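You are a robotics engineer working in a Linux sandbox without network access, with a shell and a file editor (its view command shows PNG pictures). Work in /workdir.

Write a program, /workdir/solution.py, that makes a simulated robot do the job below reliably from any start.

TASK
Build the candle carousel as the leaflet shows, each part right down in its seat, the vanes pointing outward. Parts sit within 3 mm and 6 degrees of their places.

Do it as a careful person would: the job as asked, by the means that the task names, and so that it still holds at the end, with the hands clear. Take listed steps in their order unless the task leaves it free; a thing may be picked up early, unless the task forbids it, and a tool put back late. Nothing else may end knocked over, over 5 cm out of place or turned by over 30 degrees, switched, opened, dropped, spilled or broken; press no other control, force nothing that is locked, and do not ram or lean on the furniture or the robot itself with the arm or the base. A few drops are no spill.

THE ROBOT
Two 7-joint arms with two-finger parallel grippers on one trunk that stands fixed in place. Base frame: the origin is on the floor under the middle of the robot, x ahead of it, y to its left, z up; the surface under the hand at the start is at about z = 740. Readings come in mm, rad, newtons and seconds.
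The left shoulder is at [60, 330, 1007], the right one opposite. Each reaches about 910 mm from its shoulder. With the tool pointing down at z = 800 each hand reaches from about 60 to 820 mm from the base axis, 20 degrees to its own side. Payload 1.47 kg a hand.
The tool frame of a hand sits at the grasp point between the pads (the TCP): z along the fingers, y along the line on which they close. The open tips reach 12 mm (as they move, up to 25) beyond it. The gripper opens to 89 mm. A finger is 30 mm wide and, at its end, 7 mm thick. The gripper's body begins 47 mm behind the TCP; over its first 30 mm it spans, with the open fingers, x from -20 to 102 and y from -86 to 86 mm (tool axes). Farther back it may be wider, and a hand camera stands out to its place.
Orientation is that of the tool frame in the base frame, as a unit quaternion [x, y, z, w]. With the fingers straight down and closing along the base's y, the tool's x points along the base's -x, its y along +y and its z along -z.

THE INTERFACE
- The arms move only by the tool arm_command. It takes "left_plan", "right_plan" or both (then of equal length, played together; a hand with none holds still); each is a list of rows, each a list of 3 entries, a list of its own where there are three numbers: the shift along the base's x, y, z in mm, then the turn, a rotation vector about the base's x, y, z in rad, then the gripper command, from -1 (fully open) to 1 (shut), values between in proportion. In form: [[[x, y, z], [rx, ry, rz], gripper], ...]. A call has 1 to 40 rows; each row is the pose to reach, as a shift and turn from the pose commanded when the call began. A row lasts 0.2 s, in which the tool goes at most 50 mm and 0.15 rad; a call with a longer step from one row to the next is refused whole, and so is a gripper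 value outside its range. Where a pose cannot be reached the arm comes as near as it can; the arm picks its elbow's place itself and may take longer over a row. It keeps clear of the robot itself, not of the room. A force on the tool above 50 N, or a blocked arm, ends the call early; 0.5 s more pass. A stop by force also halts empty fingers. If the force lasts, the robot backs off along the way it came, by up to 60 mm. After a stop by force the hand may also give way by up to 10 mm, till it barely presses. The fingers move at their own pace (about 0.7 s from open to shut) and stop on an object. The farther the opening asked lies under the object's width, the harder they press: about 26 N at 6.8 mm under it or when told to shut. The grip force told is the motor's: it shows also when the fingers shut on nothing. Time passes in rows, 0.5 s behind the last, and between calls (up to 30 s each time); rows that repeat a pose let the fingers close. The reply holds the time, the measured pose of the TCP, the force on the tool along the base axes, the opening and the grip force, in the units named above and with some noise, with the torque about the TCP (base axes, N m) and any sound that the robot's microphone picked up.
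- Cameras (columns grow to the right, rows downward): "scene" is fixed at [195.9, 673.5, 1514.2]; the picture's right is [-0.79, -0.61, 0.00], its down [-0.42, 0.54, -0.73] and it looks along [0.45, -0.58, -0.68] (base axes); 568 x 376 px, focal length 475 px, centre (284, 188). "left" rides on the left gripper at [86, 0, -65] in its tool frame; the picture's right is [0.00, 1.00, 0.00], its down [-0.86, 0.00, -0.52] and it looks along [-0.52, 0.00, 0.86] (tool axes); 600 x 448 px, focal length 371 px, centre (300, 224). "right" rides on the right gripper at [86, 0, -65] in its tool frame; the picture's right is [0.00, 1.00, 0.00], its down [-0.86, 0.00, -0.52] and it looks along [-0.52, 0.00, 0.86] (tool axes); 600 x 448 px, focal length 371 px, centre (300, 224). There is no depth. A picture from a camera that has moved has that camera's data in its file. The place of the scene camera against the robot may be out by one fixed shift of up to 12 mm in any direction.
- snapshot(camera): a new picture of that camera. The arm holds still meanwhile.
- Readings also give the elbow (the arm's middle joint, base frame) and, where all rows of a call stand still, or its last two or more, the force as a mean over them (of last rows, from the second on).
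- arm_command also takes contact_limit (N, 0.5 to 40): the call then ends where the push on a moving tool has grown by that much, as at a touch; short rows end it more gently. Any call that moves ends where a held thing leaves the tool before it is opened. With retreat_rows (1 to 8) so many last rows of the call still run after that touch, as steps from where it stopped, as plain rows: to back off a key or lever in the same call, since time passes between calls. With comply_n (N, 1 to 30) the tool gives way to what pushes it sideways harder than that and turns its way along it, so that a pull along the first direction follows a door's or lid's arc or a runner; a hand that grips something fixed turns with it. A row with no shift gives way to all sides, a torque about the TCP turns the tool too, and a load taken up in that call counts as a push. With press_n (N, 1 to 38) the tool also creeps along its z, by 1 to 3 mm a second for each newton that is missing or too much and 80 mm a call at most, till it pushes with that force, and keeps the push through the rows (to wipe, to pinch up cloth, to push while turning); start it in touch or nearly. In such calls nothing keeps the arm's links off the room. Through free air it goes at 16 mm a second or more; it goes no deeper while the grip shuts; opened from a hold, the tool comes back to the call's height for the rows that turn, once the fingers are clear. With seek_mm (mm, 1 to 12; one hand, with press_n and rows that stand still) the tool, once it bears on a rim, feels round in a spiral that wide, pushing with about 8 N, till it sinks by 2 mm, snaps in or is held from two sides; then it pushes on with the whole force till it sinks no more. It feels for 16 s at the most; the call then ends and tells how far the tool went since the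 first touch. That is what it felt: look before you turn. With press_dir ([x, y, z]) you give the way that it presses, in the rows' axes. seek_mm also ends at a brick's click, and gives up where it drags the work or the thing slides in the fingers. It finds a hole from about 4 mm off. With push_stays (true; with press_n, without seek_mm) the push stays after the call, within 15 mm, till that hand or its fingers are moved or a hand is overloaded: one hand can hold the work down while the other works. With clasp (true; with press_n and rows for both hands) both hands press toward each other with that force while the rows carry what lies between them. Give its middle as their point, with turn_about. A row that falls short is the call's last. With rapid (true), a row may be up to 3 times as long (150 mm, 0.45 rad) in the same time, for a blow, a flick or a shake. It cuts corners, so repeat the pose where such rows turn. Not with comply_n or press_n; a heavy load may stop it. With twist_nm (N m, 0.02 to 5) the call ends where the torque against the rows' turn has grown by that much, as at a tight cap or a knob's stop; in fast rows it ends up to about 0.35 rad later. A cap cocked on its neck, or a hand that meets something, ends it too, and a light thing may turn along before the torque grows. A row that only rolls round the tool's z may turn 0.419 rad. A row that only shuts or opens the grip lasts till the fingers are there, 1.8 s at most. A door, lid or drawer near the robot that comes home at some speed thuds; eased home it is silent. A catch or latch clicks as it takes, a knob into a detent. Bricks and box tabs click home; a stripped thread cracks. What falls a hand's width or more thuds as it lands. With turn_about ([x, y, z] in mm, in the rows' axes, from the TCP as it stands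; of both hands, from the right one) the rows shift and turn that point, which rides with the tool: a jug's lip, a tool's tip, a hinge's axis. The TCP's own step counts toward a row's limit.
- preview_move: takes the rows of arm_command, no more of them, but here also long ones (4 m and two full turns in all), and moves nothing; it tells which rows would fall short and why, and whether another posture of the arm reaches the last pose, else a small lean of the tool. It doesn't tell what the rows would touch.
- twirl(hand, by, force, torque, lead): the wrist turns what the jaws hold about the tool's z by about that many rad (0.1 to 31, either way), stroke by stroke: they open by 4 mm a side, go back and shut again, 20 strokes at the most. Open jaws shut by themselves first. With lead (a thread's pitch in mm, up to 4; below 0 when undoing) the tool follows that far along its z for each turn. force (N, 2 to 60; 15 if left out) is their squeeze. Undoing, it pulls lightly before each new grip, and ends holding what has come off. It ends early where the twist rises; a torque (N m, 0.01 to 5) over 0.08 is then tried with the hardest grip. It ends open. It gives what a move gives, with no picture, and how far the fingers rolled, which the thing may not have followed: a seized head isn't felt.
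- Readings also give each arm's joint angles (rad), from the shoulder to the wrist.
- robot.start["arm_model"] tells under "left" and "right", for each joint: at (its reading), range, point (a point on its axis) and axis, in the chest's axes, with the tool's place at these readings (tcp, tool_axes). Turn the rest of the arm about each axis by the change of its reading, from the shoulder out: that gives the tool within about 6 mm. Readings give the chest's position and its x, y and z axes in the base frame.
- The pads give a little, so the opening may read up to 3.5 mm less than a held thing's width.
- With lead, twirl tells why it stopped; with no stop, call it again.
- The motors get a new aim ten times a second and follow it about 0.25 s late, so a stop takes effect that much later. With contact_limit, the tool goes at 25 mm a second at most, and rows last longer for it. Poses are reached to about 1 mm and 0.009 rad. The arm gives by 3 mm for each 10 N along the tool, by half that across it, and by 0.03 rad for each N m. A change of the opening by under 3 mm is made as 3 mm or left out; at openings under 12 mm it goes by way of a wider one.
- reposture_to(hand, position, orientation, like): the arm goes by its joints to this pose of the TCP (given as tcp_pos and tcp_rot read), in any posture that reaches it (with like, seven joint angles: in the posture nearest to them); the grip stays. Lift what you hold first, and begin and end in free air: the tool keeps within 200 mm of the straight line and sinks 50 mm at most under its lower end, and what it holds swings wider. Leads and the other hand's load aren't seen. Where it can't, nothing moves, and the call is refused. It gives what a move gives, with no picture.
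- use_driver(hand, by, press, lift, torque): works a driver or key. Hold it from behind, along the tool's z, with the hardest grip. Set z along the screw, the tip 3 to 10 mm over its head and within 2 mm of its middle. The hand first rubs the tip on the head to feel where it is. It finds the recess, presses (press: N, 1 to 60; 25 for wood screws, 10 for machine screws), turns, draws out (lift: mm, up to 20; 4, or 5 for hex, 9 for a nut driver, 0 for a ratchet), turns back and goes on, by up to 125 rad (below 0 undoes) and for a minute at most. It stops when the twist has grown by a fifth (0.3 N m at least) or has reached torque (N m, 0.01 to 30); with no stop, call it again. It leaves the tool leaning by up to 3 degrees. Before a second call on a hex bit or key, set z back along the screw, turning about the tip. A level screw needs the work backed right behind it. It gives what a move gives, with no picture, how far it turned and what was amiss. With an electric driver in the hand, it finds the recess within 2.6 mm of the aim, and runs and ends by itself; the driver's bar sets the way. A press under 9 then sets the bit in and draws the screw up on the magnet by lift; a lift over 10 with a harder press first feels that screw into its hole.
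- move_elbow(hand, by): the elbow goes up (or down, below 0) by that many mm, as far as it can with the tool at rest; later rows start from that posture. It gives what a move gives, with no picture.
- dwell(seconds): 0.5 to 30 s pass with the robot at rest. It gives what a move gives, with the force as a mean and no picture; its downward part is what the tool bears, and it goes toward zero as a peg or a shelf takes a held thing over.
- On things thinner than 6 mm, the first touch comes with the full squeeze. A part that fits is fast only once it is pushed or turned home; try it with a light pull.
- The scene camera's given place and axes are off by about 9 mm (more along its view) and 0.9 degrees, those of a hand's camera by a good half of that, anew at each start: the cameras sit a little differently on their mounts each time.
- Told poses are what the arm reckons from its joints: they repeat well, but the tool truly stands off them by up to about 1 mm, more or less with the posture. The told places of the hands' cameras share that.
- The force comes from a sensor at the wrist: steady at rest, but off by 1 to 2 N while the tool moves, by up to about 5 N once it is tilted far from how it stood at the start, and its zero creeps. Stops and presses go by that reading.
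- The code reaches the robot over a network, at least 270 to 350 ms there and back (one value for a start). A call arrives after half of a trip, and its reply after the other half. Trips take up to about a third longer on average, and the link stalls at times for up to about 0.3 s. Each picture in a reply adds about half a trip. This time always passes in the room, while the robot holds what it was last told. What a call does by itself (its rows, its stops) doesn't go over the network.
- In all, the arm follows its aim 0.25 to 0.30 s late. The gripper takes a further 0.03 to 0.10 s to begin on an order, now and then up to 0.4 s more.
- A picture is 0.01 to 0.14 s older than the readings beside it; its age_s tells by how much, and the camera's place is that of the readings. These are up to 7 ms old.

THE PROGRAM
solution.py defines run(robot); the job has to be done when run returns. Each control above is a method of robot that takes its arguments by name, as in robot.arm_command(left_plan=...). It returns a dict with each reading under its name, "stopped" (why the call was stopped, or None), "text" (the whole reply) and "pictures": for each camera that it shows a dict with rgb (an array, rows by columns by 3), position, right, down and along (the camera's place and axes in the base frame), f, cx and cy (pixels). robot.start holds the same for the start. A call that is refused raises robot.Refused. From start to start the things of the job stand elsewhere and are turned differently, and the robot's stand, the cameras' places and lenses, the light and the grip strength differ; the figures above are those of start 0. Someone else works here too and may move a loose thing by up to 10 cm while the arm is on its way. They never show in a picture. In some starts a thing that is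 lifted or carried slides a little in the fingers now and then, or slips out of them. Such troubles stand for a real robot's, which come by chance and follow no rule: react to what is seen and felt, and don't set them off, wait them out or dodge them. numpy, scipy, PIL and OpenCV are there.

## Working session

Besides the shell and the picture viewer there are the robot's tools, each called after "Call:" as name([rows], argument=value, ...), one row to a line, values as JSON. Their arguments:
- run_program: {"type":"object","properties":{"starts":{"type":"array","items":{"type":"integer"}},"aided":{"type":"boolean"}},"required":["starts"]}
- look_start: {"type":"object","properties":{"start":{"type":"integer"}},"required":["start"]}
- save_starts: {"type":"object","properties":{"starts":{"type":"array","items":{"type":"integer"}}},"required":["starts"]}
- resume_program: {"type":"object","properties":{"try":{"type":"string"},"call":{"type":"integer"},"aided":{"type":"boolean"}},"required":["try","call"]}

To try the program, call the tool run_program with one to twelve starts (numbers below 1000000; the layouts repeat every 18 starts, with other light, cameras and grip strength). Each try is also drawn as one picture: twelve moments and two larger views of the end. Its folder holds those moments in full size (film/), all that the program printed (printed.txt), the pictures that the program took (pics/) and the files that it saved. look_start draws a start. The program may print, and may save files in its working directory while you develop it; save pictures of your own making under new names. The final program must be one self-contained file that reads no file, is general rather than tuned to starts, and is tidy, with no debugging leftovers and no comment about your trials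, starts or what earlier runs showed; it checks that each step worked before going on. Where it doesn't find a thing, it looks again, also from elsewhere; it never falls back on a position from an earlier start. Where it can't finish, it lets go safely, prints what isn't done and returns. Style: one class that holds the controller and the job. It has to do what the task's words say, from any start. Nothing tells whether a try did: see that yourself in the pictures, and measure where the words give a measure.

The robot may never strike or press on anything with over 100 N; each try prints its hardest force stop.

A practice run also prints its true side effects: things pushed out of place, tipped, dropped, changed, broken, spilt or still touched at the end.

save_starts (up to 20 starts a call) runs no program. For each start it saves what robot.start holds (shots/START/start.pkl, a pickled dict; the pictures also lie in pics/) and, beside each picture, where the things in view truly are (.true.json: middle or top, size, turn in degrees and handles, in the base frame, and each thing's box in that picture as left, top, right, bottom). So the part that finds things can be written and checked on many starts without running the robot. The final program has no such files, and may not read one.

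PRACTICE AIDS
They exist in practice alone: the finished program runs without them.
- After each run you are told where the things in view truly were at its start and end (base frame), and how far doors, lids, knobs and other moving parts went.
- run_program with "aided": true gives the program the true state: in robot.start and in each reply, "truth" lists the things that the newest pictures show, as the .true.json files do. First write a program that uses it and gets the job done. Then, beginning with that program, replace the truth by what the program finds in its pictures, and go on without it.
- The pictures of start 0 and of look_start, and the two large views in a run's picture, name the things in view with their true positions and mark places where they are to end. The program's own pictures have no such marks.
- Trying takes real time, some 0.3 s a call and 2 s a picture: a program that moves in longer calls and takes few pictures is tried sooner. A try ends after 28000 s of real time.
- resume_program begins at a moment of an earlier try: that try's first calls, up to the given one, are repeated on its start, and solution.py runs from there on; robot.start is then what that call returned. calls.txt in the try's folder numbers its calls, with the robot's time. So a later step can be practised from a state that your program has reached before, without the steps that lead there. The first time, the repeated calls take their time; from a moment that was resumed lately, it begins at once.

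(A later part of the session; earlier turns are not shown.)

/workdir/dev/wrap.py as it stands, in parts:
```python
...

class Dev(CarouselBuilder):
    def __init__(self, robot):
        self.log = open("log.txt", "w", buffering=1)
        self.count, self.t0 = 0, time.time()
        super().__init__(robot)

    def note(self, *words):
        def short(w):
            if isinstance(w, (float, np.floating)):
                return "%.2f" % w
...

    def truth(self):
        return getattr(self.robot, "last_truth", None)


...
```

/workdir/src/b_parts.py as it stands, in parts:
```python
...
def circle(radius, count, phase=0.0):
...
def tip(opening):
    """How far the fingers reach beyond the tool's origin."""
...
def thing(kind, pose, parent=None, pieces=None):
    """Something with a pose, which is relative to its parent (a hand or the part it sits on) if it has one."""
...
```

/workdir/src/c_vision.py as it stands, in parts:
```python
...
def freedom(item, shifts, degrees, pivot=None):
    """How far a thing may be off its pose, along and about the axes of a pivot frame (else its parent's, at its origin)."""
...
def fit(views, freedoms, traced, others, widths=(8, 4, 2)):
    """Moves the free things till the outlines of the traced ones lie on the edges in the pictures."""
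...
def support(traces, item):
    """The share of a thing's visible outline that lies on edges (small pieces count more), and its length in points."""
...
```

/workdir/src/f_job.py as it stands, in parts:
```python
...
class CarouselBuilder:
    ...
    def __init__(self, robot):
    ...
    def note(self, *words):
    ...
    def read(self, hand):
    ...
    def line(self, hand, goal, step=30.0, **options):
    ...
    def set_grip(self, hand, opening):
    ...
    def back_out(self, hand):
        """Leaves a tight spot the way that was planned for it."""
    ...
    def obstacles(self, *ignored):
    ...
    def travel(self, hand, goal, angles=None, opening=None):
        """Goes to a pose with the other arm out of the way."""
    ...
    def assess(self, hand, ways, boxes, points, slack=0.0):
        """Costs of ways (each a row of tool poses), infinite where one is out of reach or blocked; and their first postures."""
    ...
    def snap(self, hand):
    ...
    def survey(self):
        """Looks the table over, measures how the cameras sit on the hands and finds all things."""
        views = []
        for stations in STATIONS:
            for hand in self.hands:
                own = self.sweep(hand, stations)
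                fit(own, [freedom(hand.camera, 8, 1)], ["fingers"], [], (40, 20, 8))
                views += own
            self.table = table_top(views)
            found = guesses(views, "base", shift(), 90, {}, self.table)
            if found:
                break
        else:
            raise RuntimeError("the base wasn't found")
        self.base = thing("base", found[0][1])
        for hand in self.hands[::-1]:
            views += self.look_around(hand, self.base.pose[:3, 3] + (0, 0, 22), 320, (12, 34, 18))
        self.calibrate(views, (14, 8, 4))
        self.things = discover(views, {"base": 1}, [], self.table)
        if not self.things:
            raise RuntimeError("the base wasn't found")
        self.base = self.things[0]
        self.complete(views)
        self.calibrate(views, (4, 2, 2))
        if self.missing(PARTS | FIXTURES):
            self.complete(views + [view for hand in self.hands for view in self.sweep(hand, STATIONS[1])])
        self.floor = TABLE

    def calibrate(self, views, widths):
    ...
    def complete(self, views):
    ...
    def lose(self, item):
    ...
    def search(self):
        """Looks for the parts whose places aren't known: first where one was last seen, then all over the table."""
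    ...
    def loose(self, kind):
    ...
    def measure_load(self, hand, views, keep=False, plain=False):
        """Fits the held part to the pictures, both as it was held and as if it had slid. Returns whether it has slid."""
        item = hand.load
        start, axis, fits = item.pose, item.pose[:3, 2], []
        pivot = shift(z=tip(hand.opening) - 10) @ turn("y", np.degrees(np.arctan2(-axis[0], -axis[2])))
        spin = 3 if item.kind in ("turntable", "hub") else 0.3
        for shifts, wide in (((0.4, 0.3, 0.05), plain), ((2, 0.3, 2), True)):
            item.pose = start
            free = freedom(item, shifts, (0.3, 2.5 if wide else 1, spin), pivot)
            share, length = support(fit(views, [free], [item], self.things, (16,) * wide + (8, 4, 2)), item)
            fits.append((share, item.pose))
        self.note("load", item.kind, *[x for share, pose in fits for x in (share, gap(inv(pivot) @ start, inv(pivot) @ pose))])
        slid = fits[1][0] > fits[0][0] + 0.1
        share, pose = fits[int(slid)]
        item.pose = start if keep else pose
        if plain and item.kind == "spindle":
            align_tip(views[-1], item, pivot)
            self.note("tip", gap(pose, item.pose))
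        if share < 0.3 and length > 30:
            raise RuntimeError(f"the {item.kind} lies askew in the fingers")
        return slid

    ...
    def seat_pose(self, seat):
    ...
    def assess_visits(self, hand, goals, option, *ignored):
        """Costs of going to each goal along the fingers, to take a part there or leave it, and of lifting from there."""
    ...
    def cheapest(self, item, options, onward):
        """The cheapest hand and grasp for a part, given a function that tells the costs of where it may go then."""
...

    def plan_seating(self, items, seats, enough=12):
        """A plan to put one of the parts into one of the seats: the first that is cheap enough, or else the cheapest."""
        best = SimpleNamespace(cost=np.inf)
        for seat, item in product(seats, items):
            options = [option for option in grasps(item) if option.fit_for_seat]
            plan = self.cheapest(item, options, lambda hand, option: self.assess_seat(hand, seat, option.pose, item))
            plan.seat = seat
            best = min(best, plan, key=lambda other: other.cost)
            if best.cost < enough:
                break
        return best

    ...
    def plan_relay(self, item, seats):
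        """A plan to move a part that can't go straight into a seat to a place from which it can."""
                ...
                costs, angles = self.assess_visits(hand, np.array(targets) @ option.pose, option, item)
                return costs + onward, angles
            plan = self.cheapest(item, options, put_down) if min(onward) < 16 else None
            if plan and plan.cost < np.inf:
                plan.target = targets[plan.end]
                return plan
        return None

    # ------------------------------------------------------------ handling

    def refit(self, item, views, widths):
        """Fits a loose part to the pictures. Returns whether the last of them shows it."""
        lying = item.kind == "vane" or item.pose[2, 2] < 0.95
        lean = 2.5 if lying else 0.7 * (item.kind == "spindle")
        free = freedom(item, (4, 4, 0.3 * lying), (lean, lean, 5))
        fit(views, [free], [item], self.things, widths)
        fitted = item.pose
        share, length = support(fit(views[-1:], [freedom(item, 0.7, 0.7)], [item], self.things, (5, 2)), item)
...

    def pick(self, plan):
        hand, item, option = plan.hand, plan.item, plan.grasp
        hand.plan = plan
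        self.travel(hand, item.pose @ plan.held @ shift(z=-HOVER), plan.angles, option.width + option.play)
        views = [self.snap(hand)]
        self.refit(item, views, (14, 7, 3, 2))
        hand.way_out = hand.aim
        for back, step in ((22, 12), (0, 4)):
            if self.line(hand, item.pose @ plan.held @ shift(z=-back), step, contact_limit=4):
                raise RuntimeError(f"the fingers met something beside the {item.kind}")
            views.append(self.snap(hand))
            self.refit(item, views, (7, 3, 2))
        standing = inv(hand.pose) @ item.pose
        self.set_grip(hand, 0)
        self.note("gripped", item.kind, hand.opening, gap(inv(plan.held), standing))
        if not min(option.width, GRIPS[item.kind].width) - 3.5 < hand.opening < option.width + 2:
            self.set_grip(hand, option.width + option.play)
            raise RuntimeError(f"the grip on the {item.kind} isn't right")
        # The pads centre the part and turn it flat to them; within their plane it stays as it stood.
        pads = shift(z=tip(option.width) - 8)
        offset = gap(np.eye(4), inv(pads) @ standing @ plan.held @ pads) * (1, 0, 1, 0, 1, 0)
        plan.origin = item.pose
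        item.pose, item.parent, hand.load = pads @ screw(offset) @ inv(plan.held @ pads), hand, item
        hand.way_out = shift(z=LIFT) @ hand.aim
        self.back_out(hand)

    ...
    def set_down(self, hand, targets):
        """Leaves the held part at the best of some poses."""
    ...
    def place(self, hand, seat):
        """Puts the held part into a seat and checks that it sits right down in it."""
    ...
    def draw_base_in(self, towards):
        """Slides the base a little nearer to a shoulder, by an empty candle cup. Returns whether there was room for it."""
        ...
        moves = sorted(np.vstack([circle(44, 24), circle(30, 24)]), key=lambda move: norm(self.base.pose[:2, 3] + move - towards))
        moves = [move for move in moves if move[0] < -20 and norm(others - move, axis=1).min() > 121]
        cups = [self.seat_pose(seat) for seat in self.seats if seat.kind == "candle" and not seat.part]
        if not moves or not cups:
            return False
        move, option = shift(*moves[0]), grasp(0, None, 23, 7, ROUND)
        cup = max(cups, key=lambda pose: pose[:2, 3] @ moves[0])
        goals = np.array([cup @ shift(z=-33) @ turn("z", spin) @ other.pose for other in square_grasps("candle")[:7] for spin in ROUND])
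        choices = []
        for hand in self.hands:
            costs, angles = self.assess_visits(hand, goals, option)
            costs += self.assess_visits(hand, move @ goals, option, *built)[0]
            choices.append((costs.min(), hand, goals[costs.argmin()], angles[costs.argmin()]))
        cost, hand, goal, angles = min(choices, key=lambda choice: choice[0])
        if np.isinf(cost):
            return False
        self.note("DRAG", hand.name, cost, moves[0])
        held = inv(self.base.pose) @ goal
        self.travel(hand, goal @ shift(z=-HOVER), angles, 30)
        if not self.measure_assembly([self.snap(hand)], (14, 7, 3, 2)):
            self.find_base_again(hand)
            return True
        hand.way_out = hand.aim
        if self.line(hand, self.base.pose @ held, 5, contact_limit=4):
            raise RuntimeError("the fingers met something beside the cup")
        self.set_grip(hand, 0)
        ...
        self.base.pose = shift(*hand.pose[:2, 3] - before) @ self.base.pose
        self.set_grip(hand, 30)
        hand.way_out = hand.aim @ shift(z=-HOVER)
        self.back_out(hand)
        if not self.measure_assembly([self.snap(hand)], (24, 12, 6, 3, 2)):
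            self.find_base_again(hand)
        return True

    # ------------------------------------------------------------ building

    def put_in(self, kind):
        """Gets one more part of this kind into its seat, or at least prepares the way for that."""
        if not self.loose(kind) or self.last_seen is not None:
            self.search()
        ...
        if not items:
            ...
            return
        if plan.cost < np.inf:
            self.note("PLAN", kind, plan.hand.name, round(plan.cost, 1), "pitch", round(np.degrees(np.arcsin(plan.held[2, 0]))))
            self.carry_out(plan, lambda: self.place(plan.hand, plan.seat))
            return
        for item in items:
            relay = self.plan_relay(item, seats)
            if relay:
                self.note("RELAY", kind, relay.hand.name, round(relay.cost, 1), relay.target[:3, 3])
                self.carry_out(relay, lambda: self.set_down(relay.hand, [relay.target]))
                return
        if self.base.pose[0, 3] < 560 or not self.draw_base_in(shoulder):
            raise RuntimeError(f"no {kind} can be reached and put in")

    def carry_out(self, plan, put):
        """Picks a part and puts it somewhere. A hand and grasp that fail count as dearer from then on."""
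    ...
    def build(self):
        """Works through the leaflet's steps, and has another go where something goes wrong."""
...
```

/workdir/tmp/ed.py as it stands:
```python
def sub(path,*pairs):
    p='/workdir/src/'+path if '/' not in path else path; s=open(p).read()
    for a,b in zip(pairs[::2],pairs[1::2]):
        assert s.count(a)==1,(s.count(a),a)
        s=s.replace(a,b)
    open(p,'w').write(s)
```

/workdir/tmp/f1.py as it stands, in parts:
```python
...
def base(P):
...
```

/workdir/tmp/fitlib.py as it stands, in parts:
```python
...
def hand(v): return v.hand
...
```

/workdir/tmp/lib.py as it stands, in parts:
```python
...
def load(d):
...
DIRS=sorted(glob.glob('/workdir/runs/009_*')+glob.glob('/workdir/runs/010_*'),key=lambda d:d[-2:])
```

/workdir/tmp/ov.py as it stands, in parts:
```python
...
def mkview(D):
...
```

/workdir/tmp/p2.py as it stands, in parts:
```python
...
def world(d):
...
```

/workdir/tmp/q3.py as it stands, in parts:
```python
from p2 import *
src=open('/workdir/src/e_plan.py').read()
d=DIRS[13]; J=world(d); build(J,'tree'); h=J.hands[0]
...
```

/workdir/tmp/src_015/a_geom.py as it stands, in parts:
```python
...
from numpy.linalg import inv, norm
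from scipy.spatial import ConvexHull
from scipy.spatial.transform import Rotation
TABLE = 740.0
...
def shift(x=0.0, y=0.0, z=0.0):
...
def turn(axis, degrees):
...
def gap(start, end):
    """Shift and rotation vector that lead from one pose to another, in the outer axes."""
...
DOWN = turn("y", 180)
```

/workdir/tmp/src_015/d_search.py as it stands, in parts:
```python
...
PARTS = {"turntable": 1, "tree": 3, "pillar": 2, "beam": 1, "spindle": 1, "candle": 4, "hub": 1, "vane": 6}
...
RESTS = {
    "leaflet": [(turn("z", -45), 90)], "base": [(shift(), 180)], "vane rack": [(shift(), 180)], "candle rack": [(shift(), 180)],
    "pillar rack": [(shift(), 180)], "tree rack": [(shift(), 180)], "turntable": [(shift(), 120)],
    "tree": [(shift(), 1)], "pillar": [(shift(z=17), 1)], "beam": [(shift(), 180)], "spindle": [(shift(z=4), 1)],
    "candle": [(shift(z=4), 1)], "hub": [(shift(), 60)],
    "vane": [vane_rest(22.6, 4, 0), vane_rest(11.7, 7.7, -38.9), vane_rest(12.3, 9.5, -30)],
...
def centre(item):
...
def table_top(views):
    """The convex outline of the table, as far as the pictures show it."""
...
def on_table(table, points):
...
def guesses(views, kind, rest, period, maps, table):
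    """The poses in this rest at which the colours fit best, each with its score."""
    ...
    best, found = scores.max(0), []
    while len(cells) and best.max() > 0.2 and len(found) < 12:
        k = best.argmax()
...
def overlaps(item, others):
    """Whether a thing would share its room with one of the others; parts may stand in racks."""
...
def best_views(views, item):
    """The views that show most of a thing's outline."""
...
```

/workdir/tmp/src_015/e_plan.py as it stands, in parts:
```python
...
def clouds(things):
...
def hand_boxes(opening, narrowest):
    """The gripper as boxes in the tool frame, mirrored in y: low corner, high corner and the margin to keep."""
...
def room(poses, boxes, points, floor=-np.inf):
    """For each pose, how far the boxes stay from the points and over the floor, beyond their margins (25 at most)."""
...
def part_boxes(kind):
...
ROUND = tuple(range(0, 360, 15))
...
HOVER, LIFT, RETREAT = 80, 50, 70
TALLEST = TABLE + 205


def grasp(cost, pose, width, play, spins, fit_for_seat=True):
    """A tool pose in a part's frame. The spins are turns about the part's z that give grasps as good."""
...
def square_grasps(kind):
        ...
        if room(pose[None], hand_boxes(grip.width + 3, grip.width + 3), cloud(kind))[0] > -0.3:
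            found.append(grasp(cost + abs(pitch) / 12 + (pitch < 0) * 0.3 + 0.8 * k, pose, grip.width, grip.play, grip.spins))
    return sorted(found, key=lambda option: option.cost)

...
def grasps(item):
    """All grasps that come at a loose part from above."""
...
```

```bash
cd /workdir; cat > tmp/sl.py <<'E'
import re,glob,sys
for d in sorted(sum((glob.glob('/workdir/runs/'+a+'*') for a in sys.argv[1:]),[])):
    for l in open(d+'/log.txt'):
        m=re.search(r'load (\w+) (\S+) \[(.*?)\] (\S+) \[(.*?)\]',l)
        if m and float(m.group(4))>float(m.group(2))+0.1: print(d[-11:],l.strip())
E
python tmp/sl.py 014 015 | cut -c1-170; cat tmp/slides.py | head -30
```

```text
014_start57 429/638 p84 c213 load beam 0.63 [-0.15 -0.06  0.01  0.01 -0.14  0.05] 0.78 [-0.43 -0.    0.87  0.01 -0.13  0.03]
014_start57 466/707 p92 c234 load spindle 0.60 [-3.43 -2.36 -0.09  0.98 -1.59  0.  ] 0.74 [-9.69 -2.31 -0.48  0.98 -4.31  0.  ]
014_start59 134/198 p22 c55 load turntable 0.62 [ 0.55  0.03  0.   -0.09  0.07 -0.44] 0.93 [ 0.76  0.06 -0.09 -0.06 -0.08  6.32]
014_start59 211/311 p38 c95 load tree 0.44 [ 1.08  0.04  0.03 -0.01 -0.6  -0.  ] 0.90 [-0.55  0.03  1.73 -0.03 -1.75 -0.  ]
014_start59 859/1515 p160 c414 load vane 0.80 [ 0.31  0.03 -0.11  0.16 -0.33  0.12] 0.92 [ 0.73  0.04 -0.72  0.21 -0.14  0.06]
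014_start64 459/734 p91 c232 load spindle 0.49 [-0.52 -1.63 -0.02  0.7  -0.27 -0.  ] 0.70 [-4.49 -1.99 -0.55  0.88 -2.1  -0.01]
014_start64 640/1137 p111 c298 load candle 0.70 [ 0.01  0.01 -0.01 -0.05  0.17  0.  ] 0.84 [-0.19  0.01 -0.55 -0.04  0.17 -0.  ]
014_start64 683/1205 p116 c316 load candle 0.57 [-0.    0.06 -0.01  0.03  0.13  0.  ] 0.77 [-0.38 -0.   -0.86 -0.05  0.16 -0.  ]
014_start64 724/1273 p121 c333 load candle 0.69 [ 0.05 -0.   -0.01 -0.03  0.2  -0.  ] 0.96 [ 0.36 -0.02 -0.5  -0.01  0.55 -0.  ]
014_start64 778/1366 p126 c351 load candle 0.33 [ 0.04  0.06 -0.01  0.    0.2   0.  ] 0.76 [-0.24 -0.03 -0.74  0.    0.27 -0.  ]
014_start64 970/1682 p141 c406 load candle 0.58 [ 0.05  0.01 -0.01  0.    0.23  0.  ] 0.85 [-0.11 -0.06 -0.67 -0.01  0.21 -0.  ]
/015_start4 569/966 p104 c270 load candle 0.81 [ 0.97  0.18 -0.02 -0.2   0.85  0.  ] 0.97 [-0.33  0.19  1.55 -0.16 -1.29  0.  ]
015_start54 434/623 p79 c203 load beam 0.68 [-0.78 -0.31  0.55  0.01 -0.92 -0.39] 0.79 [-1.69 -0.31 -0.47  0.   -0.4  -0.37]
015_start62 212/333 p35 c87 load tree 0.53 [ 1.86 -0.05  0.03 -0.06 -0.61 -0.  ] 0.98 [-0.09 -0.02  2.67  0.05 -1.49 -0.  ]
015_start62 302/446 p51 c129 load tree 0.48 [ 1.01 -0.15  0.04  0.02 -0.19 -0.01] 0.60 [ 0.33 -0.07  1.58  0.04 -0.46 -0.  ]
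015_start62 408/581 p75 c189 load beam 0.56 [-0.22  0.16  0.01 -0.02 -1.18 -0.3 ] 0.84 [-0.53 -0.03  3.26 -0.    0.02 -0.09]
015_start64 584/1026 p98 c257 load candle 0.79 [ 2.24  0.01 -0.09  0.02  1.84  0.  ] 0.96 [ 3.85  0.06 -0.7  -0.02  3.56  0.  ]
015_start64 663/1179 p107 c301 load candle 0.86 [ 0.37  0.01 -0.03  0.02  0.66  0.  ] 1.00 [ 1.26  0.01 -1.04 -0.21  1.33 -0.  ]
015_start64 832/1464 p139 c386 load vane 0.82 [ 0.09  0.03  0.03 -0.03 -0.09  0.05] 0.96 [ 0.24  0.04 -0.18 -0.03  0.61  0.01]
015_start70 560/975 p91 c260 load candle 0.55 [ 0.16 -0.   -0.    0.01  0.05 -0.  ] 1.00 [ 7.57  0.1  -1.16 -0.08  7.42  0.  ]
015_start70 927/1631 p120 c450 load candle 0.55 [-0.1  -0.09  0.   -0.    0.   -0.  ] 0.97 [ 7.45  0.03 -0.79 -0.1   7.45 -0.  ]
from lib import *
def calls(d):
    f=open(d+'/calls.pkl','rb'); out=[]
    while True:
        try: out.append(pickle.load(f))
        except EOFError: return out
if __name__=='__main__':
  for d in sorted(sum((glob.glob('/workdir/runs/'+a+'*') for a in sys.argv[1:]),[])):
    C=calls(d); prev={}
    for n,name,r in C:
        if name!='arm_command' or not r.get('truth'): continue
        for h in SIDE:
            T=frame(Rotation.from_quat(r[h+'_tcp_rot']).as_matrix(),r[h+'_tcp_pos'])
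            if r[h+'_grip_force']<10: 
                if h in prev and r[h+'_opening']<5: print(d[-12:],n,'EMPTY',prev[h][0])
                prev.pop(h,None); continue
            t=min(r['truth'],key=lambda t:norm(np.array(t['centre'])-T[:3,3]))
            p=apply(inv(T),np.array([t['centre']]))[0]
            if h in prev and prev[h][0]==t['name']:
                if norm(p-prev[h][1])>1.9: print(d[-12:],'c%d'%n,'t%.0f'%r['time'],t['name'],'moved',p-prev[h][1],'tilt',prev[h][2],t['tilt'],'open',r[h+'_opening'],'stop' if r['stopped'] else ''); prev[h]=(t['name'],p,t['tilt'])
            elif h not in prev: prev[h]=(t['name'],p,t['tilt'])
```

```bash
cd /workdir; grep -l "slipped out" runs/*/log.txt; grep -B3 -A4 "slipped out" runs/01[45]_start4/log.txt | cut -c1-220 | grep -v TRUTH; cat tmp/cl.py; ls runs/015_start4 | grep -v "^v" | head -20
```

```text
runs/014_start4/log.txt
runs/015_start4/log.txt
runs/014_start4/log.txt-206/307 p37 c91 refit tree 0.97 113 [ 0.4   0.51 -0.    0.    0.    0.42] [ 0.11  0.06 -0.03]
runs/014_start4/log.txt-208/309 p37 c92 gripped tree 22.60 [-0.58 -0.35  0.02  0.4   0.23 -0.27]
runs/014_start4/log.txt-210/312 p37 c93 astray left [ 0.31 -0.44 -0.47  0.04  0.11  0.12] stopped in row 6 (left hand): the held thing left the tool; the commanded pose is now the measured one
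runs/014_start4/log.txt:210/312 p37 c93 TROUBLE the tree slipped out of the fingers
runs/014_start4/log.txt-224/329 p40 c100 SEARCH {} tree [552.67 534.52 755.5  -96.06  62.08  79.75]
--
runs/015_start4/log.txt-869/1501 p159 c412 refit vane 0.83 115 [ 0.12 -0.11 -0.04  0.1  -0.16 -0.06] [ 0.05 -0.07 -0.03]
runs/015_start4/log.txt-871/1503 p159 c413 gripped vane 15.20 [-0.37  0.07  0.15  0.06  0.19 -0.11]
runs/015_start4/log.txt-873/1506 p159 c414 astray right [ -0.16  -0.49 -19.24  -0.05  -0.13  -0.08] stopped in row 4 (right hand): the held thing left the tool; the commanded pose is now the measured one
runs/015_start4/log.txt:873/1506 p159 c414 TROUBLE the vane slipped out of the fingers
runs/015_start4/log.txt-885/1525 p162 c420 SEARCH {} vane [339.62 -77.7  752.3  -16.53  30.08 -84.66]
"""python cl.py RUN c1 c2 hand [kind]: calls"""
from slides import *
d=glob.glob('/workdir/runs/'+sys.argv[1])[0]; h=sys.argv[4]
for n,name,r in calls(d):
    if int(sys.argv[2])<=n<=int(sys.argv[3]) and 'time' in r and name!='snapshot':
        T=[(t['centre'],t['tilt'],t['yaw']) for t in r.get('truth') or [] if len(sys.argv)>5 and t['name'].endswith(sys.argv[5])]
        print(n,name[:5],r['time'],r[h+'_tcp_pos'],'F',r[h+'_ft_force'],'op',r[h+'_opening'],(r['stopped'] or '')[:70],*T[:1])
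calls.pkl
calls.txt
film
film.png
log.txt
pics
printed.txt
solution.py
```

```bash
cd /workdir/tmp; cat > e1.py <<'E'
from ed import sub
sub('f_job.py','''            fits.append((share, item.pose))
        self.note("load", item.kind, *[x for share, pose in fits for x in (share, gap(inv(pivot) @ start, inv(pivot) @ pose))])
        slid = fits[1][0] > fits[0][0] + 0.1
        share, pose = fits[int(slid)]
''','''            fits.append((share, length, item.pose))
        self.note("load", item.kind, *[x for share, length, pose in fits for x in (share, length, gap(inv(pivot) @ start, inv(pivot) @ pose))])
        slid = fits[1][0] * min(fits[1][1], fits[0][1]) > (fits[0][0] + 0.1) * fits[0][1]
        share, length, pose = fits[int(slid)]
''','''seats, enough=12):''','''seats):''','''best.cost < enough''','''best.cost < DEAR''',
'''        if plan.cost < np.inf:
            self.note("PLAN", kind, plan.hand.name, round(plan.cost, 1), "pitch", round(np.degrees(np.arcsin(plan.held[2, 0]))))
            self.carry_out(plan, lambda: self.place(plan.hand, plan.seat))
            return
        for item in items:
            relay = self.plan_relay(item, seats)
            if relay:
                self.note("RELAY", kind, relay.hand.name, round(relay.cost, 1), relay.target[:3, 3])
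                self.carry_out(relay, lambda: self.set_down(relay.hand, [relay.target]))
                return
        if self.base.pose[0, 3] < 560 or not self.draw_base_in(shoulder):
''','''        for item in items if plan.cost > (DEAR if kind == "candle" else 99) else []:
            relay = self.plan_relay(item, seats)
            if relay and relay.cost < plan.cost:
                self.note("RELAY", kind, relay.hand.name, round(relay.cost, 1), relay.target[:3, 3])
                self.carry_out(relay, lambda: self.set_down(relay.hand, [relay.target]))
                return
        if plan.cost < np.inf:
            self.note("PLAN", kind, plan.hand.name, round(plan.cost, 1), "pitch", round(np.degrees(np.arcsin(plan.held[2, 0]))))
            self.carry_out(plan, lambda: self.place(plan.hand, plan.seat))
        elif self.base.pose[0, 3] < 560 or not self.draw_base_in(shoulder):
''')
sub('e_plan.py','''TALLEST = TABLE + 205
''','''TALLEST = TABLE + 205
DEAR = 10  # A plan that costs more is worth looking beyond.
''','''            found.append(grasp(cost + abs(pitch) / 12 + (pitch < 0) * 0.3 + 0.8 * k, pose, grip.width, grip.play, grip.spins))
''','''            cost += abs(pitch) / 12 + 0.3 * (pitch < 0) + 0.8 * k + 6 * (kind == "candle" and pitch > 35)
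            found.append(grasp(cost, pose, grip.width, grip.play, grip.spins))
''')
E
python e1.py; (OMP_NUM_THREADS=1 python p1.py 0 1 2 3 4 5 6 7 > p1a.txt 2>&1 &) ; OMP_NUM_THREADS=1 python p1.py 8 9 10 11 12 13 14 > p1b.txt 2>&1; sleep 20; cat p1a.txt p1b.txt
```

```text
Still running in the background as job /tmp/bash_jobs.1000/90d9836450db (pid 5485).
```

```bash
cd /workdir/tmp; cat p1a.txt p1b.txt | sed 's/-r-8:[12]//g; s/-l-8:[12]//g'
```

```text
0 [624. -95.] 134s tu-l8:2 tr-r-0:2 tr-l16:3 tr-l-0:7 pi-l8:1 pi-l25:3 be-l25:6 sp-l25:4 DRAGl:3[-43. -11.] ca-r-0:4 ca ca ca hu-l16:2 va-r-0f:7 va-r-8f:5 va-r8:6 va-r8:8 va-r25:6 va-r35f:16
1 [599. -71.] 61s tu-l-0:0 tr-l8:2 tr-l-0:5 tr-l25:4 pi-l8:1 pi-l-0:0 be-l-0:1 sp-l16:3 ca ca-r-0:3 ca ca hu-r-0:0 va-r-8f:5 va-r-8f:5 va-r-8f:6 va-r-8f:7 va-r8:8 RELAY[432.  -4.]:7 va-l-16:6
2 [479.  16.] 82s tu-l-0:0 tr-l-0:1 tr-l-0:1 tr-l-0:1 pi-l-0:0 pi-l-0:0 be-l-0:0 sp-l-0:2 ca ca ca ca hu-l-0:0 va-l8:4 va-r8:4 va-r8:5 va-r8:4 va-r8:5 FAIL
3 [576. -55.] 156s tu-l-0:0 tr-l-0:2 tr-l25:8 tr-l25:5 pi-l8:1 pi-l-0:1 be-l-0:1 sp-l8:3 ca-r-0:3 DRAGl:3[-38. -22.] ca ca ca hu-l16:2 va-r8:5 va-r-8f:5 va-r-8f:6 va-r-8:6 RELAY[433.  57.]:6 va-l-8:5 RELAY[431.  56.]:8 va-l-8:4
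4 [566.  64.] 157s tu-l-0:0 tr-l-0:1 tr-l16:4 tr-l-0:1 pi-l-0:0 pi-l-0:0 be-l-0:1 sp-l-0:2 ca RELAY[400. 180.]:2 ca ca ca hu-l-0:0 va-l8:4 va-r-8f:6 va-r8:5 va-r-16:5 va-l35f:14 RELAY[388. 255.]:5 va-l-8:4
5 [555.   5.] 52s tu-l-0:0 tr-l-0:1 tr-l-0:1 tr-l35:8 pi-l8:1 pi-l-0:1 be-l-0:0 sp-l-0:3 ca ca-r-0:3 ca ca hu-l16:2 va-r8:5 va-r8:5 va-r8:5 va-r8:6 va-r8:6 RELAY[358. 169.]:11 va-l8:4
6 [568.   3.] 50s tu-l-0:0 tr-l-0:1 tr-l16:4 tr-l-0:1 pi-l8:1 pi-l-0:1 be-l25:5 sp-l-0:3 ca-r-0:4 ca ca ca hu-l-0:0 va-r8:4 va-r-0f:6 va-r8:6 va-r-0f:7 va-r-8f:6 RELAY[398. 196.]:7 va-l-0:3
7 [632.  35.] 31s tu-l16:2 tr-l-0:1 tr-l-0:1 tr-l16:8 pi-l8:1 pi-l-0:0 be-l-0:1 sp-l8:3 ca-r-16:3 ca-r-25:5 ca ca hu-l-0:0 va-l-8:6 va-l8:4 va-r16f:10 va-r8:5 va-r8:6 va-r-16:10
8 [552. 100.] 193s tu-l-0:0 tr-l-0:1 tr-l-0:2 tr-l16:6 pi-l-0:0 pi-l-0:0 be-l-0:0 sp-l-0:2 ca-r-8:3 RELAY[400.   0.]:2 ca ca ca hu-l-0:0 va-l8:3 va-r8:3 va-r8:6 va-r-16:7 va-r8:5 va-r8f:9
9 [450.  -8.] 21s tu-l-0:0 tr-l-0:1 tr-l-0:1 tr-l-0:1 pi-l-0:0 pi-l-0:0 be-l-0:0 sp-l-0:2 ca ca ca ca hu-l-0:0 va-l8:3 va-r-8f:6 va-r-8f:6 va-r8:6 va-r8:5 va-r-16:6
10 [617. -58.] 97s tu-r-0:0 tr-l8:2 tr-l-0:2 tr-l25:4 pi-l16:2 pi-l8:1 be-l8:2 sp-l16:3 ca-r-0:5 DRAGl:3[-38. -22.] ca-r-0:5 ca none hu-l8:1 va-r-0:7 va-r8:6 va-r-25f:9 va-r-16:7 va-r8:5 RELAY[357. -43.]:8 va-r8f:6
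13 [616. -36.] 251s tu-l8:1 tr-l8:2 tr-l8:3 tr-l25:5 pi-l16:2 pi-l-0:0 be-l25:4 sp-l16:4 DRAGr:3[-44.   0.] ca-r-0:3 RELAY[400. -30.]:4 ca-l-0:4 ca ca hu-l8:1 va-r-0f:7 va-r8:4 va-r8:6 va-r8f:8 va-r-8:6 va-r-25:10
15 [627.  -8.] 66s tu-l-0:0 tr-l-0:1 tr-l-0:1 tr-l16:3 pi-l8:1 pi-l-0:0 be-l-0:0 sp-l8:3 ca-r-16:3 ca-r-16:3 ca ca hu-l8:1 va-r8f:7 va-r8:6 va-r8f:9 va-r8:5 va-r-8f:6 RELAY[354.  -5.]:5 va-r-8:4
16 [616.   5.] 234s tu-l-0:0 tr-l-0:1 tr-l8:2 tr-l12:16 pi-l-0:0 pi-l8:1 be-l8:1 sp-l16:3 DRAGl:3[-43. -11.] RELAY[430.  90.]:3 ca-l-0:3 ca-r-8:3 ca ca hu-l-0:0 va-r8f:7 va-r8:4 va-r8:6 va-r8f:8 va-l25:7 RELAY[414. -44.]:10 va-l-8:5
17 [533. -20.] 31s tu-l-0:0 tr-l-0:1 tr-l-0:1 tr-l8:3 pi-l-0:0 pi-l-0:0 be-l-0:0 sp-l-0:2 ca ca ca ca hu-l-0:0 va-r8:5 va-r-8f:5 va-r8:5 va-r-16:6 va-r-8:4 va-l35f:13
```

```bash
cd /workdir/tmp; cat p2.py | head -30; cat > p3.py <<'E'
from p2 import *
d=DIRS[2]; J=world(d); print(d)
for t in J.things:
    if t.kind in('vane','vane rack','base','candle rack','leaflet','tree rack'): print(t.kind,t.pose[:3,3],Rotation.from_matrix(t.pose[:3,:3]).as_euler('ZYX',degrees=True))
E
python p3.py
```

```text
from lib import *
def world(d):
    V,st=pickle.load(open(d+'/views.pkl','rb')); F,M=pickle.load(open('w%s.pkl'%d[-2:],'rb'))
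    J=CarouselBuilder(SimpleNamespace(start=st)); J.things=[thing(k,p) for k,p in F]; J.base=J.things[0]; J.floor=TABLE
    for t in J.things:
        if t.kind in('base','turntable','tree','beam','hub'): t.pose=shift(*t.pose[:2,3],740)@turn('z',np.degrees(np.arctan2(t.pose[1,0],t.pose[0,0])))
    if not any(t.kind=='leaflet' for t in J.things): J.things.append(thing('leaflet',shift(860,-20,740)))
    return J
def build(J,upto):
    for seat in J.seats:
        if seat.kind==upto: break
        if not J.loose(seat.kind): continue
        item=J.loose(seat.kind)[0]; item.parent=[t for t in J.assembly() if t.kind==seat.on][0]; item.pose=seat.pose; seat.part=item
def pitch(g): return np.degrees(np.arccos(np.clip(-g[2,2],-1,1)))*np.sign(g[2,0])
if __name__=='__main__':
  for d in [DIRS[int(a)] for a in sys.argv[2:]]:
    J=world(d); kind=sys.argv[1]; build(J,kind)
    print(int(d[-2:])%18,J.base.pose[:2,3].round())
    print('grasps',[(round(pitch(g)),int(g[1,1]<0),round(g[0,3])) for c,g in grasps(kind)])
    for item in J.loose(kind):
        for h in J.hands[1:]: print('pick',centre(item).round(),h.name,*['%.0f'%J.assess_picks(h,item,g)[0].min() for c,g in grasps(kind)])
    for seat in J.seats:
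        if seat.kind==kind:
            for h in J.hands: print('seat',J.seat_pose(seat)[:3,3].round(),J.seat_pose(seat)[:2,0].round(1),h.name,*['%.0f'%J.assess_places(h,seat,g)[0].min() for c,g in grasps(kind)])
/workdir/runs/010_start38
base [478.74  16.14 740.  ] [93.43  0.    0.  ]
tree rack [527.66 434.74 740.63] [0.03 0.02 0.02]
vane rack [ 392.88 -215.03  740.01] [89.86 -0.02 -0.39]
candle rack [ 532.85 -374.79  739.24] [-179.94    0.04    0.13]
vane rack [ 542.8  -214.99  739.59] [90.02 -0.23 -0.04]
leaflet [767.84  86.56 740.23] [ 3.76  0.56 -0.33]
vane [ 370.84 -271.98  751.2 ] [-106.17    8.64  -29.85]
vane [ 543.58 -284.74  763.31] [-0.1   4.2  -0.41]
vane [ 543.41 -215.32  763.96] [ 0.22  3.99 -0.8 ]
vane [ 393.47 -214.92  763.01] [-0.13  3.43  0.09]
vane [ 543.5  -145.38  763.59] [ 0.05  3.97 -0.56]
vane [ 393.62 -145.1   763.01] [ 0.07  3.59 -0.06]
```

Call:
look_start(start=2)

```text
time: 0.0
left_tcp_pos: [422.8, 188.2, 1014.6]
left_tcp_rot: [0.0, 1.0, 0.0, 0.0]
left_ft_force: [0.0, 0.0, 0.0]
left_moment: [0.0, 0.0, 0.0]
left_opening: 88.8
left_grip_force: 0.1
left_joint angles: [0.674, -0.309, -0.265, 2.206, -0.086, 1.234, -2.695]
left_elbow: [36.9, 366.1, 1302.1]
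right_tcp_pos: [425.6, -181.9, 1010.1]
right_tcp_rot: [0.0, 1.0, 0.0, 0.0]
right_ft_force: [0.0, 0.0, 0.0]
right_moment: [0.0, 0.0, 0.0]
right_opening: 88.8
right_grip_force: 0.1
right_joint angles: [1.426, -0.471, -0.881, 2.187, -0.374, 1.288, -2.429]
right_elbow: [85.1, -438.1, 1283.1]
chest position: [-0.0, 0.1, 1007.0]
chest axes: [[1.0, 0.0, 0.0], [0.0, 1.0, 0.0], [0.0, 0.0, 1.0]]
pictures: runs/016_start2/pics/000_scene.png, runs/016_start2/pics/000_right.png, runs/016_start2/pics/000_left.png
```

```bash
cd /workdir/tmp; cat > p3.py <<'E'
from p2 import *
d=DIRS[2]; J=world(d)
V=J.loose('vane'); it=min(V,key=lambda t:t.pose[2,3]); J.things=[t for t in J.things if t.kind!='vane' or t is it]
e=Rotation.from_matrix(it.pose[:3,:3]).as_euler('ZYX',degrees=True)
it.pose=shift(*it.pose[:2,3],TABLE)@turn('z',e[0])@RESTS['vane'][2][0]
J.table=np.array([[-1,0,290],[1,0,-1000],[0,1,-640],[0,-1,-640.]])
h=J.hands[1]; P=J.obstacles(it)
for g in grasps(it):
    goal=it.pose@g.pose; c=J.assess_visits(h,goal[None],g,it)[0][0]; c0=J.assess(h,goal[None,None],hand_boxes(g.width+g.play,g.width),P[:0])[0][0]
    r=room(goal[None],hand_boxes(g.width+g.play,g.width),P)[0]
    if r>-3: print('%.1f'%g.cost,g.fit_for_seat,goal[:3,2],goal[:3,0],'cost %.1f reach %.1f room %.1f'%(c,c0,r))
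print(len(grasps(it)))
E
python p3.py | head -30; python - <<'E'
from PIL import Image
a=Image.open('/workdir/runs/016_start2/pics/000_scene.png'); b=Image.open('/workdir/runs/016_start2/pics/000_right.png')
c=Image.new('RGB',(1168,448)); c.paste(a,(0,0)); c.paste(b,(568,0)); c.save('/workdir/tmp/a.png')
E
```

```text
2.3 False [ 0.49  0.01 -0.87] [0.27 0.95 0.17] cost inf reach inf room -2.8
2.3 False [ 0.49  0.01 -0.87] [-0.27 -0.95 -0.17] cost inf reach inf room -2.8
134
```

View /workdir/tmp/a.png

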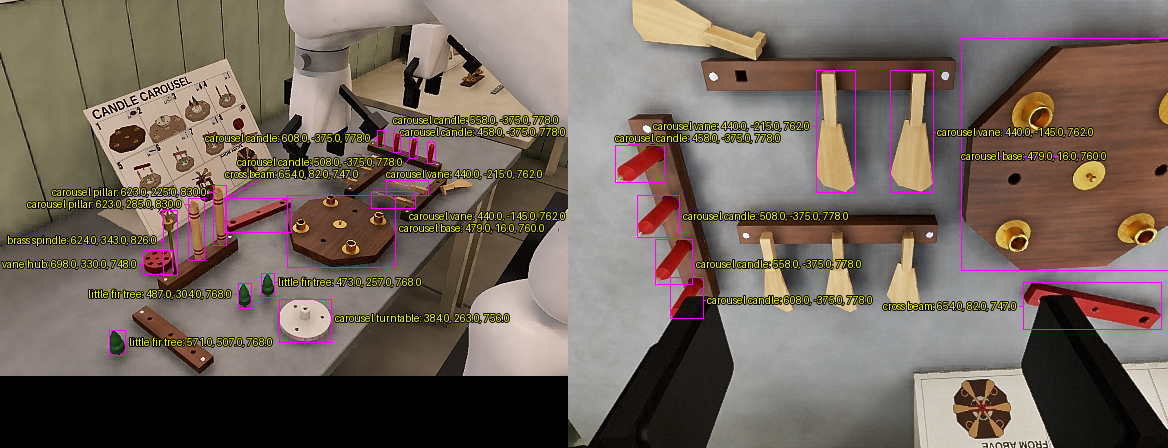

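```bash
cd /workdir/tmp; cat > sv2.py <<'E'
"""replays the survey's discovery"""
from ov import *
import re
def survey_views(d):
    log=open(d+'/log.txt').read(); n=int(re.search(r'p(\d+) c\d+ missing',log).group(1)); last=int(re.search(r'p(\d+) c\d+ PLAN',log).group(1))
    cams={}
    for k in range(last+1,last+200):
        if not os.path.exists('%s/v%03d.pkl'%(d,k)) or len(cams)==2: break
        D=world(d,k); cams.setdefault(D['hand'],D['camera'])
    V=[]
    for k in range(1,n+1):
        D=world(d,k); D['camera']=cams.get(D['hand'],world(d,n if world(d,n)['hand']==D['hand'] else n-3)['camera']); V.append(mkview(D))
    return V,[thing(k,p) for k,p,h in world(d,last+1)['things']]
if __name__=='__main__':
  for a in sys.argv[2:]:
    d='/workdir/runs/'+a; V,T=survey_views(d); kind=sys.argv[1]; table=table_top(V)
    known=[t for t in T if t.kind!=kind]
    for rest,period in RESTS[kind]:
        for score,pose in guesses(V,kind,rest,period,{},table)[:6]:
            it=thing(kind,pose); ov=[o.kind for o in known if overlaps(it,[o])]
            s=support(fit(best_views(V,it),[freedom(it,(5,5,0.05),(0.05,0.05,8))],[it],known,(6,3,2)),it)
            print(a,'%.2f'%score,pose[:3,3],ov,'%.2f %d'%s,it.pose[:3,3])
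    print([(t.kind,t.pose[:2,3].round()) for t in T if t.kind in(kind,'pillar','spindle') or 'rack' in t.kind])
E
OMP_NUM_THREADS=1 python sv2.py "pillar rack" 015_start57; OMP_NUM_THREADS=1 python sv2.py spindle 015_start54; grep -h missing ../runs/01[45]*/log.txt | grep -v "{}"
```

```text
015_start57 0.78 [ 492. -256.  740.] ['vane rack'] 0.18 576 [ 493.29 -254.14  740.  ]
015_start57 0.76 [632. 388. 740.] ['tree rack'] 0.23 510 [633.29 385.13 740.  ]
015_start57 0.75 [ 616. -428.  740.] ['candle rack'] 0.40 398 [ 617.02 -424.52  740.  ]
015_start57 0.74 [ 644. -272.  740.] ['vane rack'] 0.38 501 [ 646.34 -270.29  740.  ]
015_start57 0.63 [ 492. -308.  740.] ['vane rack'] 0.26 535 [ 488.19 -308.54  740.  ]
015_start57 0.61 [ 668. -428.  740.] ['candle rack'] 0.30 511 [ 664.2  -424.08  740.  ]
[('spindle', array([724., 292.])), ('pillar', array([723., 235.])), ('pillar', array([723., 175.])), ('tree rack', array([628., 385.])), ('vane rack', array([ 493., -264.])), ('vane rack', array([ 642., -265.])), ('candle rack', array([ 632., -424.])), ('pillar rack', array([723., 235.]))]
015_start54 0.60 [674. 242. 744.] [] 0.73 285 [673.91 241.85 744.  ]
[('pillar', array([673., 125.])), ('pillar', array([673., 185.])), ('tree rack', array([579., 335.])), ('vane rack', array([ 443., -315.])), ('pillar rack', array([674., 185.])), ('candle rack', array([ 584., -474.])), ('vane rack', array([ 593., -304.])), ('spindle', array([674., 241.]))]
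98/151 p17 c44 missing {'pillar': 1}
93/129 p18 c45 missing {'pillar rack': 1}
95/199 p17 c44 missing {'spindle': 1}
98/202 p18 c45 missing {'pillar rack': 1}
```

```bash
cd /workdir/tmp; cat > e1.py <<'E'
from ed import sub
sub('d_search.py','len(found) < 12','len(found) < 30')
E
python e1.py; sed -i 's/\[:6\]:/[:16]:/' sv2.py; OMP_NUM_THREADS=1 python sv2.py "pillar rack" 015_start57 | grep -v "rack'\] "; grep -H missing ../runs/01[45]*/log.txt | grep -v "{}"; grep -A2 missing ../runs/015_start54/log.txt | cut -c1-150
```

```text
015_start57 0.55 [720. 236. 740.] [] 0.99 492 [722.94 234.59 740.  ]
[('spindle', array([724., 292.])), ('pillar', array([723., 235.])), ('pillar', array([723., 175.])), ('tree rack', array([628., 385.])), ('vane rack', array([ 493., -264.])), ('vane rack', array([ 642., -265.])), ('candle rack', array([ 632., -424.])), ('pillar rack', array([723., 235.]))]
../runs/014_start54/log.txt:98/151 p17 c44 missing {'pillar': 1}
../runs/014_start57/log.txt:93/129 p18 c45 missing {'pillar rack': 1}
../runs/015_start54/log.txt:95/199 p17 c44 missing {'spindle': 1}
../runs/015_start57/log.txt:98/202 p18 c45 missing {'pillar rack': 1}
95/199 p17 c44 missing {'spindle': 1}
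95/204 p17 c44 calibration (0.89 4407) ([ 3.96 -0.22 -2.65  0.26  0.28  0.14] [ 3.15  0.61  1.86 -0.4   0.36 -0.08])
144/247 p22 c55 reposture left 0.67 140.29 [ 0.83 -0.15 -0.55 -0.02 -0.35  0.09  0.4 ]
--
163/268 p27 c67 missing {}
163/273 p27 c67 PLAN turntable left 1.80 pitch 8
175/282 p27 c68 reposture right 0.76 107.85 [ 0.67 -0.09 -0.45 -0.01 -0.27  0.05  0.3 ]
```

```bash
cd /workdir/tmp; cat > e1.py <<'E'
from ed import sub
sub('f_job.py','''        self.calibrate(views, (4, 2, 2))
''','''        self.calibrate(views, (4, 2, 2))
        self.complete(views)
''','''    # ------------------------------------------------------------ building
''','''    def slide_clear(self, item):
        """Slides a part that lies too near other things into the open, with the fingertips pressed on it."""
        points, own = self.obstacles(item), clouds([item])
        near = KDTree(points[points[:, 2] < own[:, 2].max() + 20, :2])
        moves = [move for move in circle(45, 24) if on_table(self.table + (0, 0, 30), own[:, :2] + move).all()]
        gaps = np.array([[near.query(own[::3, :2] + share * move)[0].min() for share in (0.3, 0.6, 1)] for move in moves])
        if not moves:
            raise RuntimeError(f"the {item.kind} can't be reached")
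        move = shift(*moves[np.argmax(gaps.min(1) + np.minimum(gaps[:, -1], 35))])
        top = own[np.argmax(own[:, 2] - 0.5 * norm(own[:, :2] - own[:, :2].mean(0), axis=1))]
        goals = np.array([shift(*top) @ turn("z", spin) @ DOWN @ shift(z=-tip(0)) for spin in ROUND])
        hand, goal, angles = self.plan_drag(goals, move, grasp(0, None, 0, 0, ROUND), item)
        if hand is None:
            raise RuntimeError(f"the {item.kind} can't be reached")
        self.note("SLIDE", item.kind, hand.name, move[:2, 3], top)
        self.travel(hand, goal @ shift(z=-HOVER), angles, 20)
        held = inv(item.pose) @ goal
        self.refit(item, [self.snap(hand)], (14, 7, 3, 2))
        self.set_grip(hand, 0)
        hand.way_out = hand.aim
        if self.line(hand, item.pose @ held @ shift(z=8), 4, contact_limit=3):
            self.line(hand, move @ hand.aim, 4, press_n=4)
            hand.aim, hand.way_out = hand.pose, hand.pose @ shift(z=-HOVER)
        self.lose(item)
        self.back_out(hand)

    # ------------------------------------------------------------ building
''','''        choices = []
        for hand in self.hands:
            costs, angles = self.assess_visits(hand, goals, option)
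            costs += self.assess_visits(hand, move @ goals, option, *built)[0]
            choices.append((costs.min(), hand, goals[costs.argmin()], angles[costs.argmin()]))
        cost, hand, goal, angles = min(choices, key=lambda choice: choice[0])
        if np.isinf(cost):
            return False
        self.note("DRAG", hand.name, cost, moves[0])
''','''        hand, goal, angles = self.plan_drag(goals, move, option, *built)
        if hand is None:
            return False
        self.note("DRAG", hand.name, 0, moves[0])
''','''    # ------------------------------------------------------------ handling
''','''    def plan_drag(self, goals, move, option, *dragged):
        """The hand, the goal and the posture over it that suit best to take hold of things and shift them."""
        least, best = np.inf, (None, None, None)
        for hand in self.hands:
            costs, angles = self.assess_visits(hand, goals, option, *dragged[:option.width == 0])
            costs += self.assess_visits(hand, move @ goals, option, *dragged)[0]
            if costs.min() < least:
                least, best = costs.min(), (hand, goals[costs.argmin()], angles[costs.argmin()])
        return best

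    # ------------------------------------------------------------ handling
''','''        elif self.base.pose[0, 3] < 560 or not self.draw_base_in(shoulder):
''','''        elif self.cheapest(items[0], grasps(items[0]), lambda hand, option: (np.zeros(1), hand.angles[None])).cost > 20:
            self.slide_clear(items[0])
        elif self.base.pose[0, 3] < 560 or not self.draw_base_in(shoulder):
''')
sub('a_geom.py','import ConvexHull','import ConvexHull, KDTree')
E
python e1.py
python - <<'E'
s=open('/workdir/dev/wrap.py').read()
s=s.replace('''    def truth(self):''','''    def pick(self, plan):
        super().pick(plan)
        hand, kind = plan.hand, plan.item.kind
        drop = self.drops.pop(kind, None)
        if drop is not None:
            if drop == "carry" and hasattr(plan, "seat"):
                self.floor, keep = TABLE, hand.aim
                self.line(hand, shift(z=40) @ hand.aim, 10)
                way = self.seat_pose(plan.seat)[:2, 3] - hand.aim[:2, 3]
                goal = shift(*way / norm(way) * 50) @ hand.aim
                if room((goal @ hand.load.pose)[None], part_boxes(kind), self.obstacles())[0] > 3:
                    self.line(hand, goal, 10)
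            self.note("TEST DROP", kind, drop, centre(plan.item))
            hand.grip = 1 - (hand.opening + 8) / 44.5
            self.robot.arm_command(**{hand.name + "_plan": [[[0, 0, 0], [0, 0, 0], hand.grip]]})
            self.set_grip(hand, 0)

    def truth(self):''').replace('''        super().__init__(robot)
''','''        super().__init__(robot)
        rng = np.random.default_rng(int(robot.start["pictures"]["scene"]["rgb"].sum()))
        self.drops = {kind: rng.choice(["lift", "lift", "carry"]) for kind in PARTS if rng.random() < DROP.get(kind, 0)}
        self.note("drops", self.drops)
''').replace('''class Dev(''','''DROP = {}


class Dev(''')
open('/workdir/dev/wrap.py','w').write(s)
E
cd /workdir; dev/build.sh; cd tmp; cat > p3.py <<'E'
from p2 import *
d=DIRS[2]; J=world(d); build(J,'vane')
V=J.loose('vane'); it=min(V,key=lambda t:t.pose[2,3]); J.things=[t for t in J.things if t.kind!='vane' or t is it]
e=Rotation.from_matrix(it.pose[:3,:3]).as_euler('ZYX',degrees=True)
it.pose=shift(*it.pose[:2,3],TABLE)@turn('z',e[0])@RESTS['vane'][2][0]
J.table=np.array([[-1,0,290],[1,0,-1000],[0,1,-640],[0,-1,-640.]])
def note(*w):
    print(*w)
    if w[0]=='SLIDE': it.pose=shift(*w[3])@it.pose
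    if w[0] in('SLIDE','PLAN','RELAY'): raise StopIteration
J.note=note
for k in range(2):
    try: J.put_in('vane')
    except StopIteration: pass
E
OMP_NUM_THREADS=1 python p3.py; cat dg.py
```

```text
SLIDE vane right [ -0. -45.] [ 361.97 -307.15  758.6 ]
PLAN vane right 2.4 pitch 8
import sys,glob,re
for d in sorted(sum((glob.glob('/workdir/runs/'+a+'*') for a in sys.argv[1:]),[])):
    try: L=open(d+'/log.txt').read().split('\n')
    except OSError: continue
    out=[]; mins={}; tries=0
    for l in L:
        w=l.split()
        if len(w)<4: 
            continue
        tag=w[3]; at=w[1]
        def low(k,v):
            if v<mins.get(k,(9,))[0]: mins[k]=(v,at,w[4] if k!='assembly' else '')
        if tag=='try':
            tries=tries+1 if w[5]!='(0' or w[6]!='0)' else 1
        if tag in('DOWN','AGAIN') and tries>1: out.append(f'{at}:{w[4]}x{tries}'); tries=0
        if tag in('AGAIN','TROUBLE','BASE','RELAY','DRAG','astray','DROP','PUSH','TURN') or 'Traceback' in l: out.append(at+':'+' '.join(w[3:])[:75 if tag!='astray' else 50])
        if tag=='missing' and w[4]!='{}': out.append(' '.join(w[3:]))
        if tag=='SEARCH' and w[4]!='{}': out.append(at+':'+' '.join(w[3:6]))
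        if tag=='PLAN' and (float(w[6])>9.5 or abs(int(w[8]))>36): out.append(f'{at}:PLAN {w[4]} {w[6]} p{w[8]}')
        if tag=='refit' and int(w[6])>15: low('refit',float(w[5]))
        if tag=='assembly': low('assembly',float(w[4]))
        if tag=='load': low('load',float(w[5]))
        if tag=='SEATED' and int(w[6])>40: low('seated',float(w[5]))
    print(d[14:],'|',*[f'{k} {v[0]} {v[1]} {v[2]};' for k,v in mins.items()]); print('    '+' | '.join(out)[:int(1500)])
```

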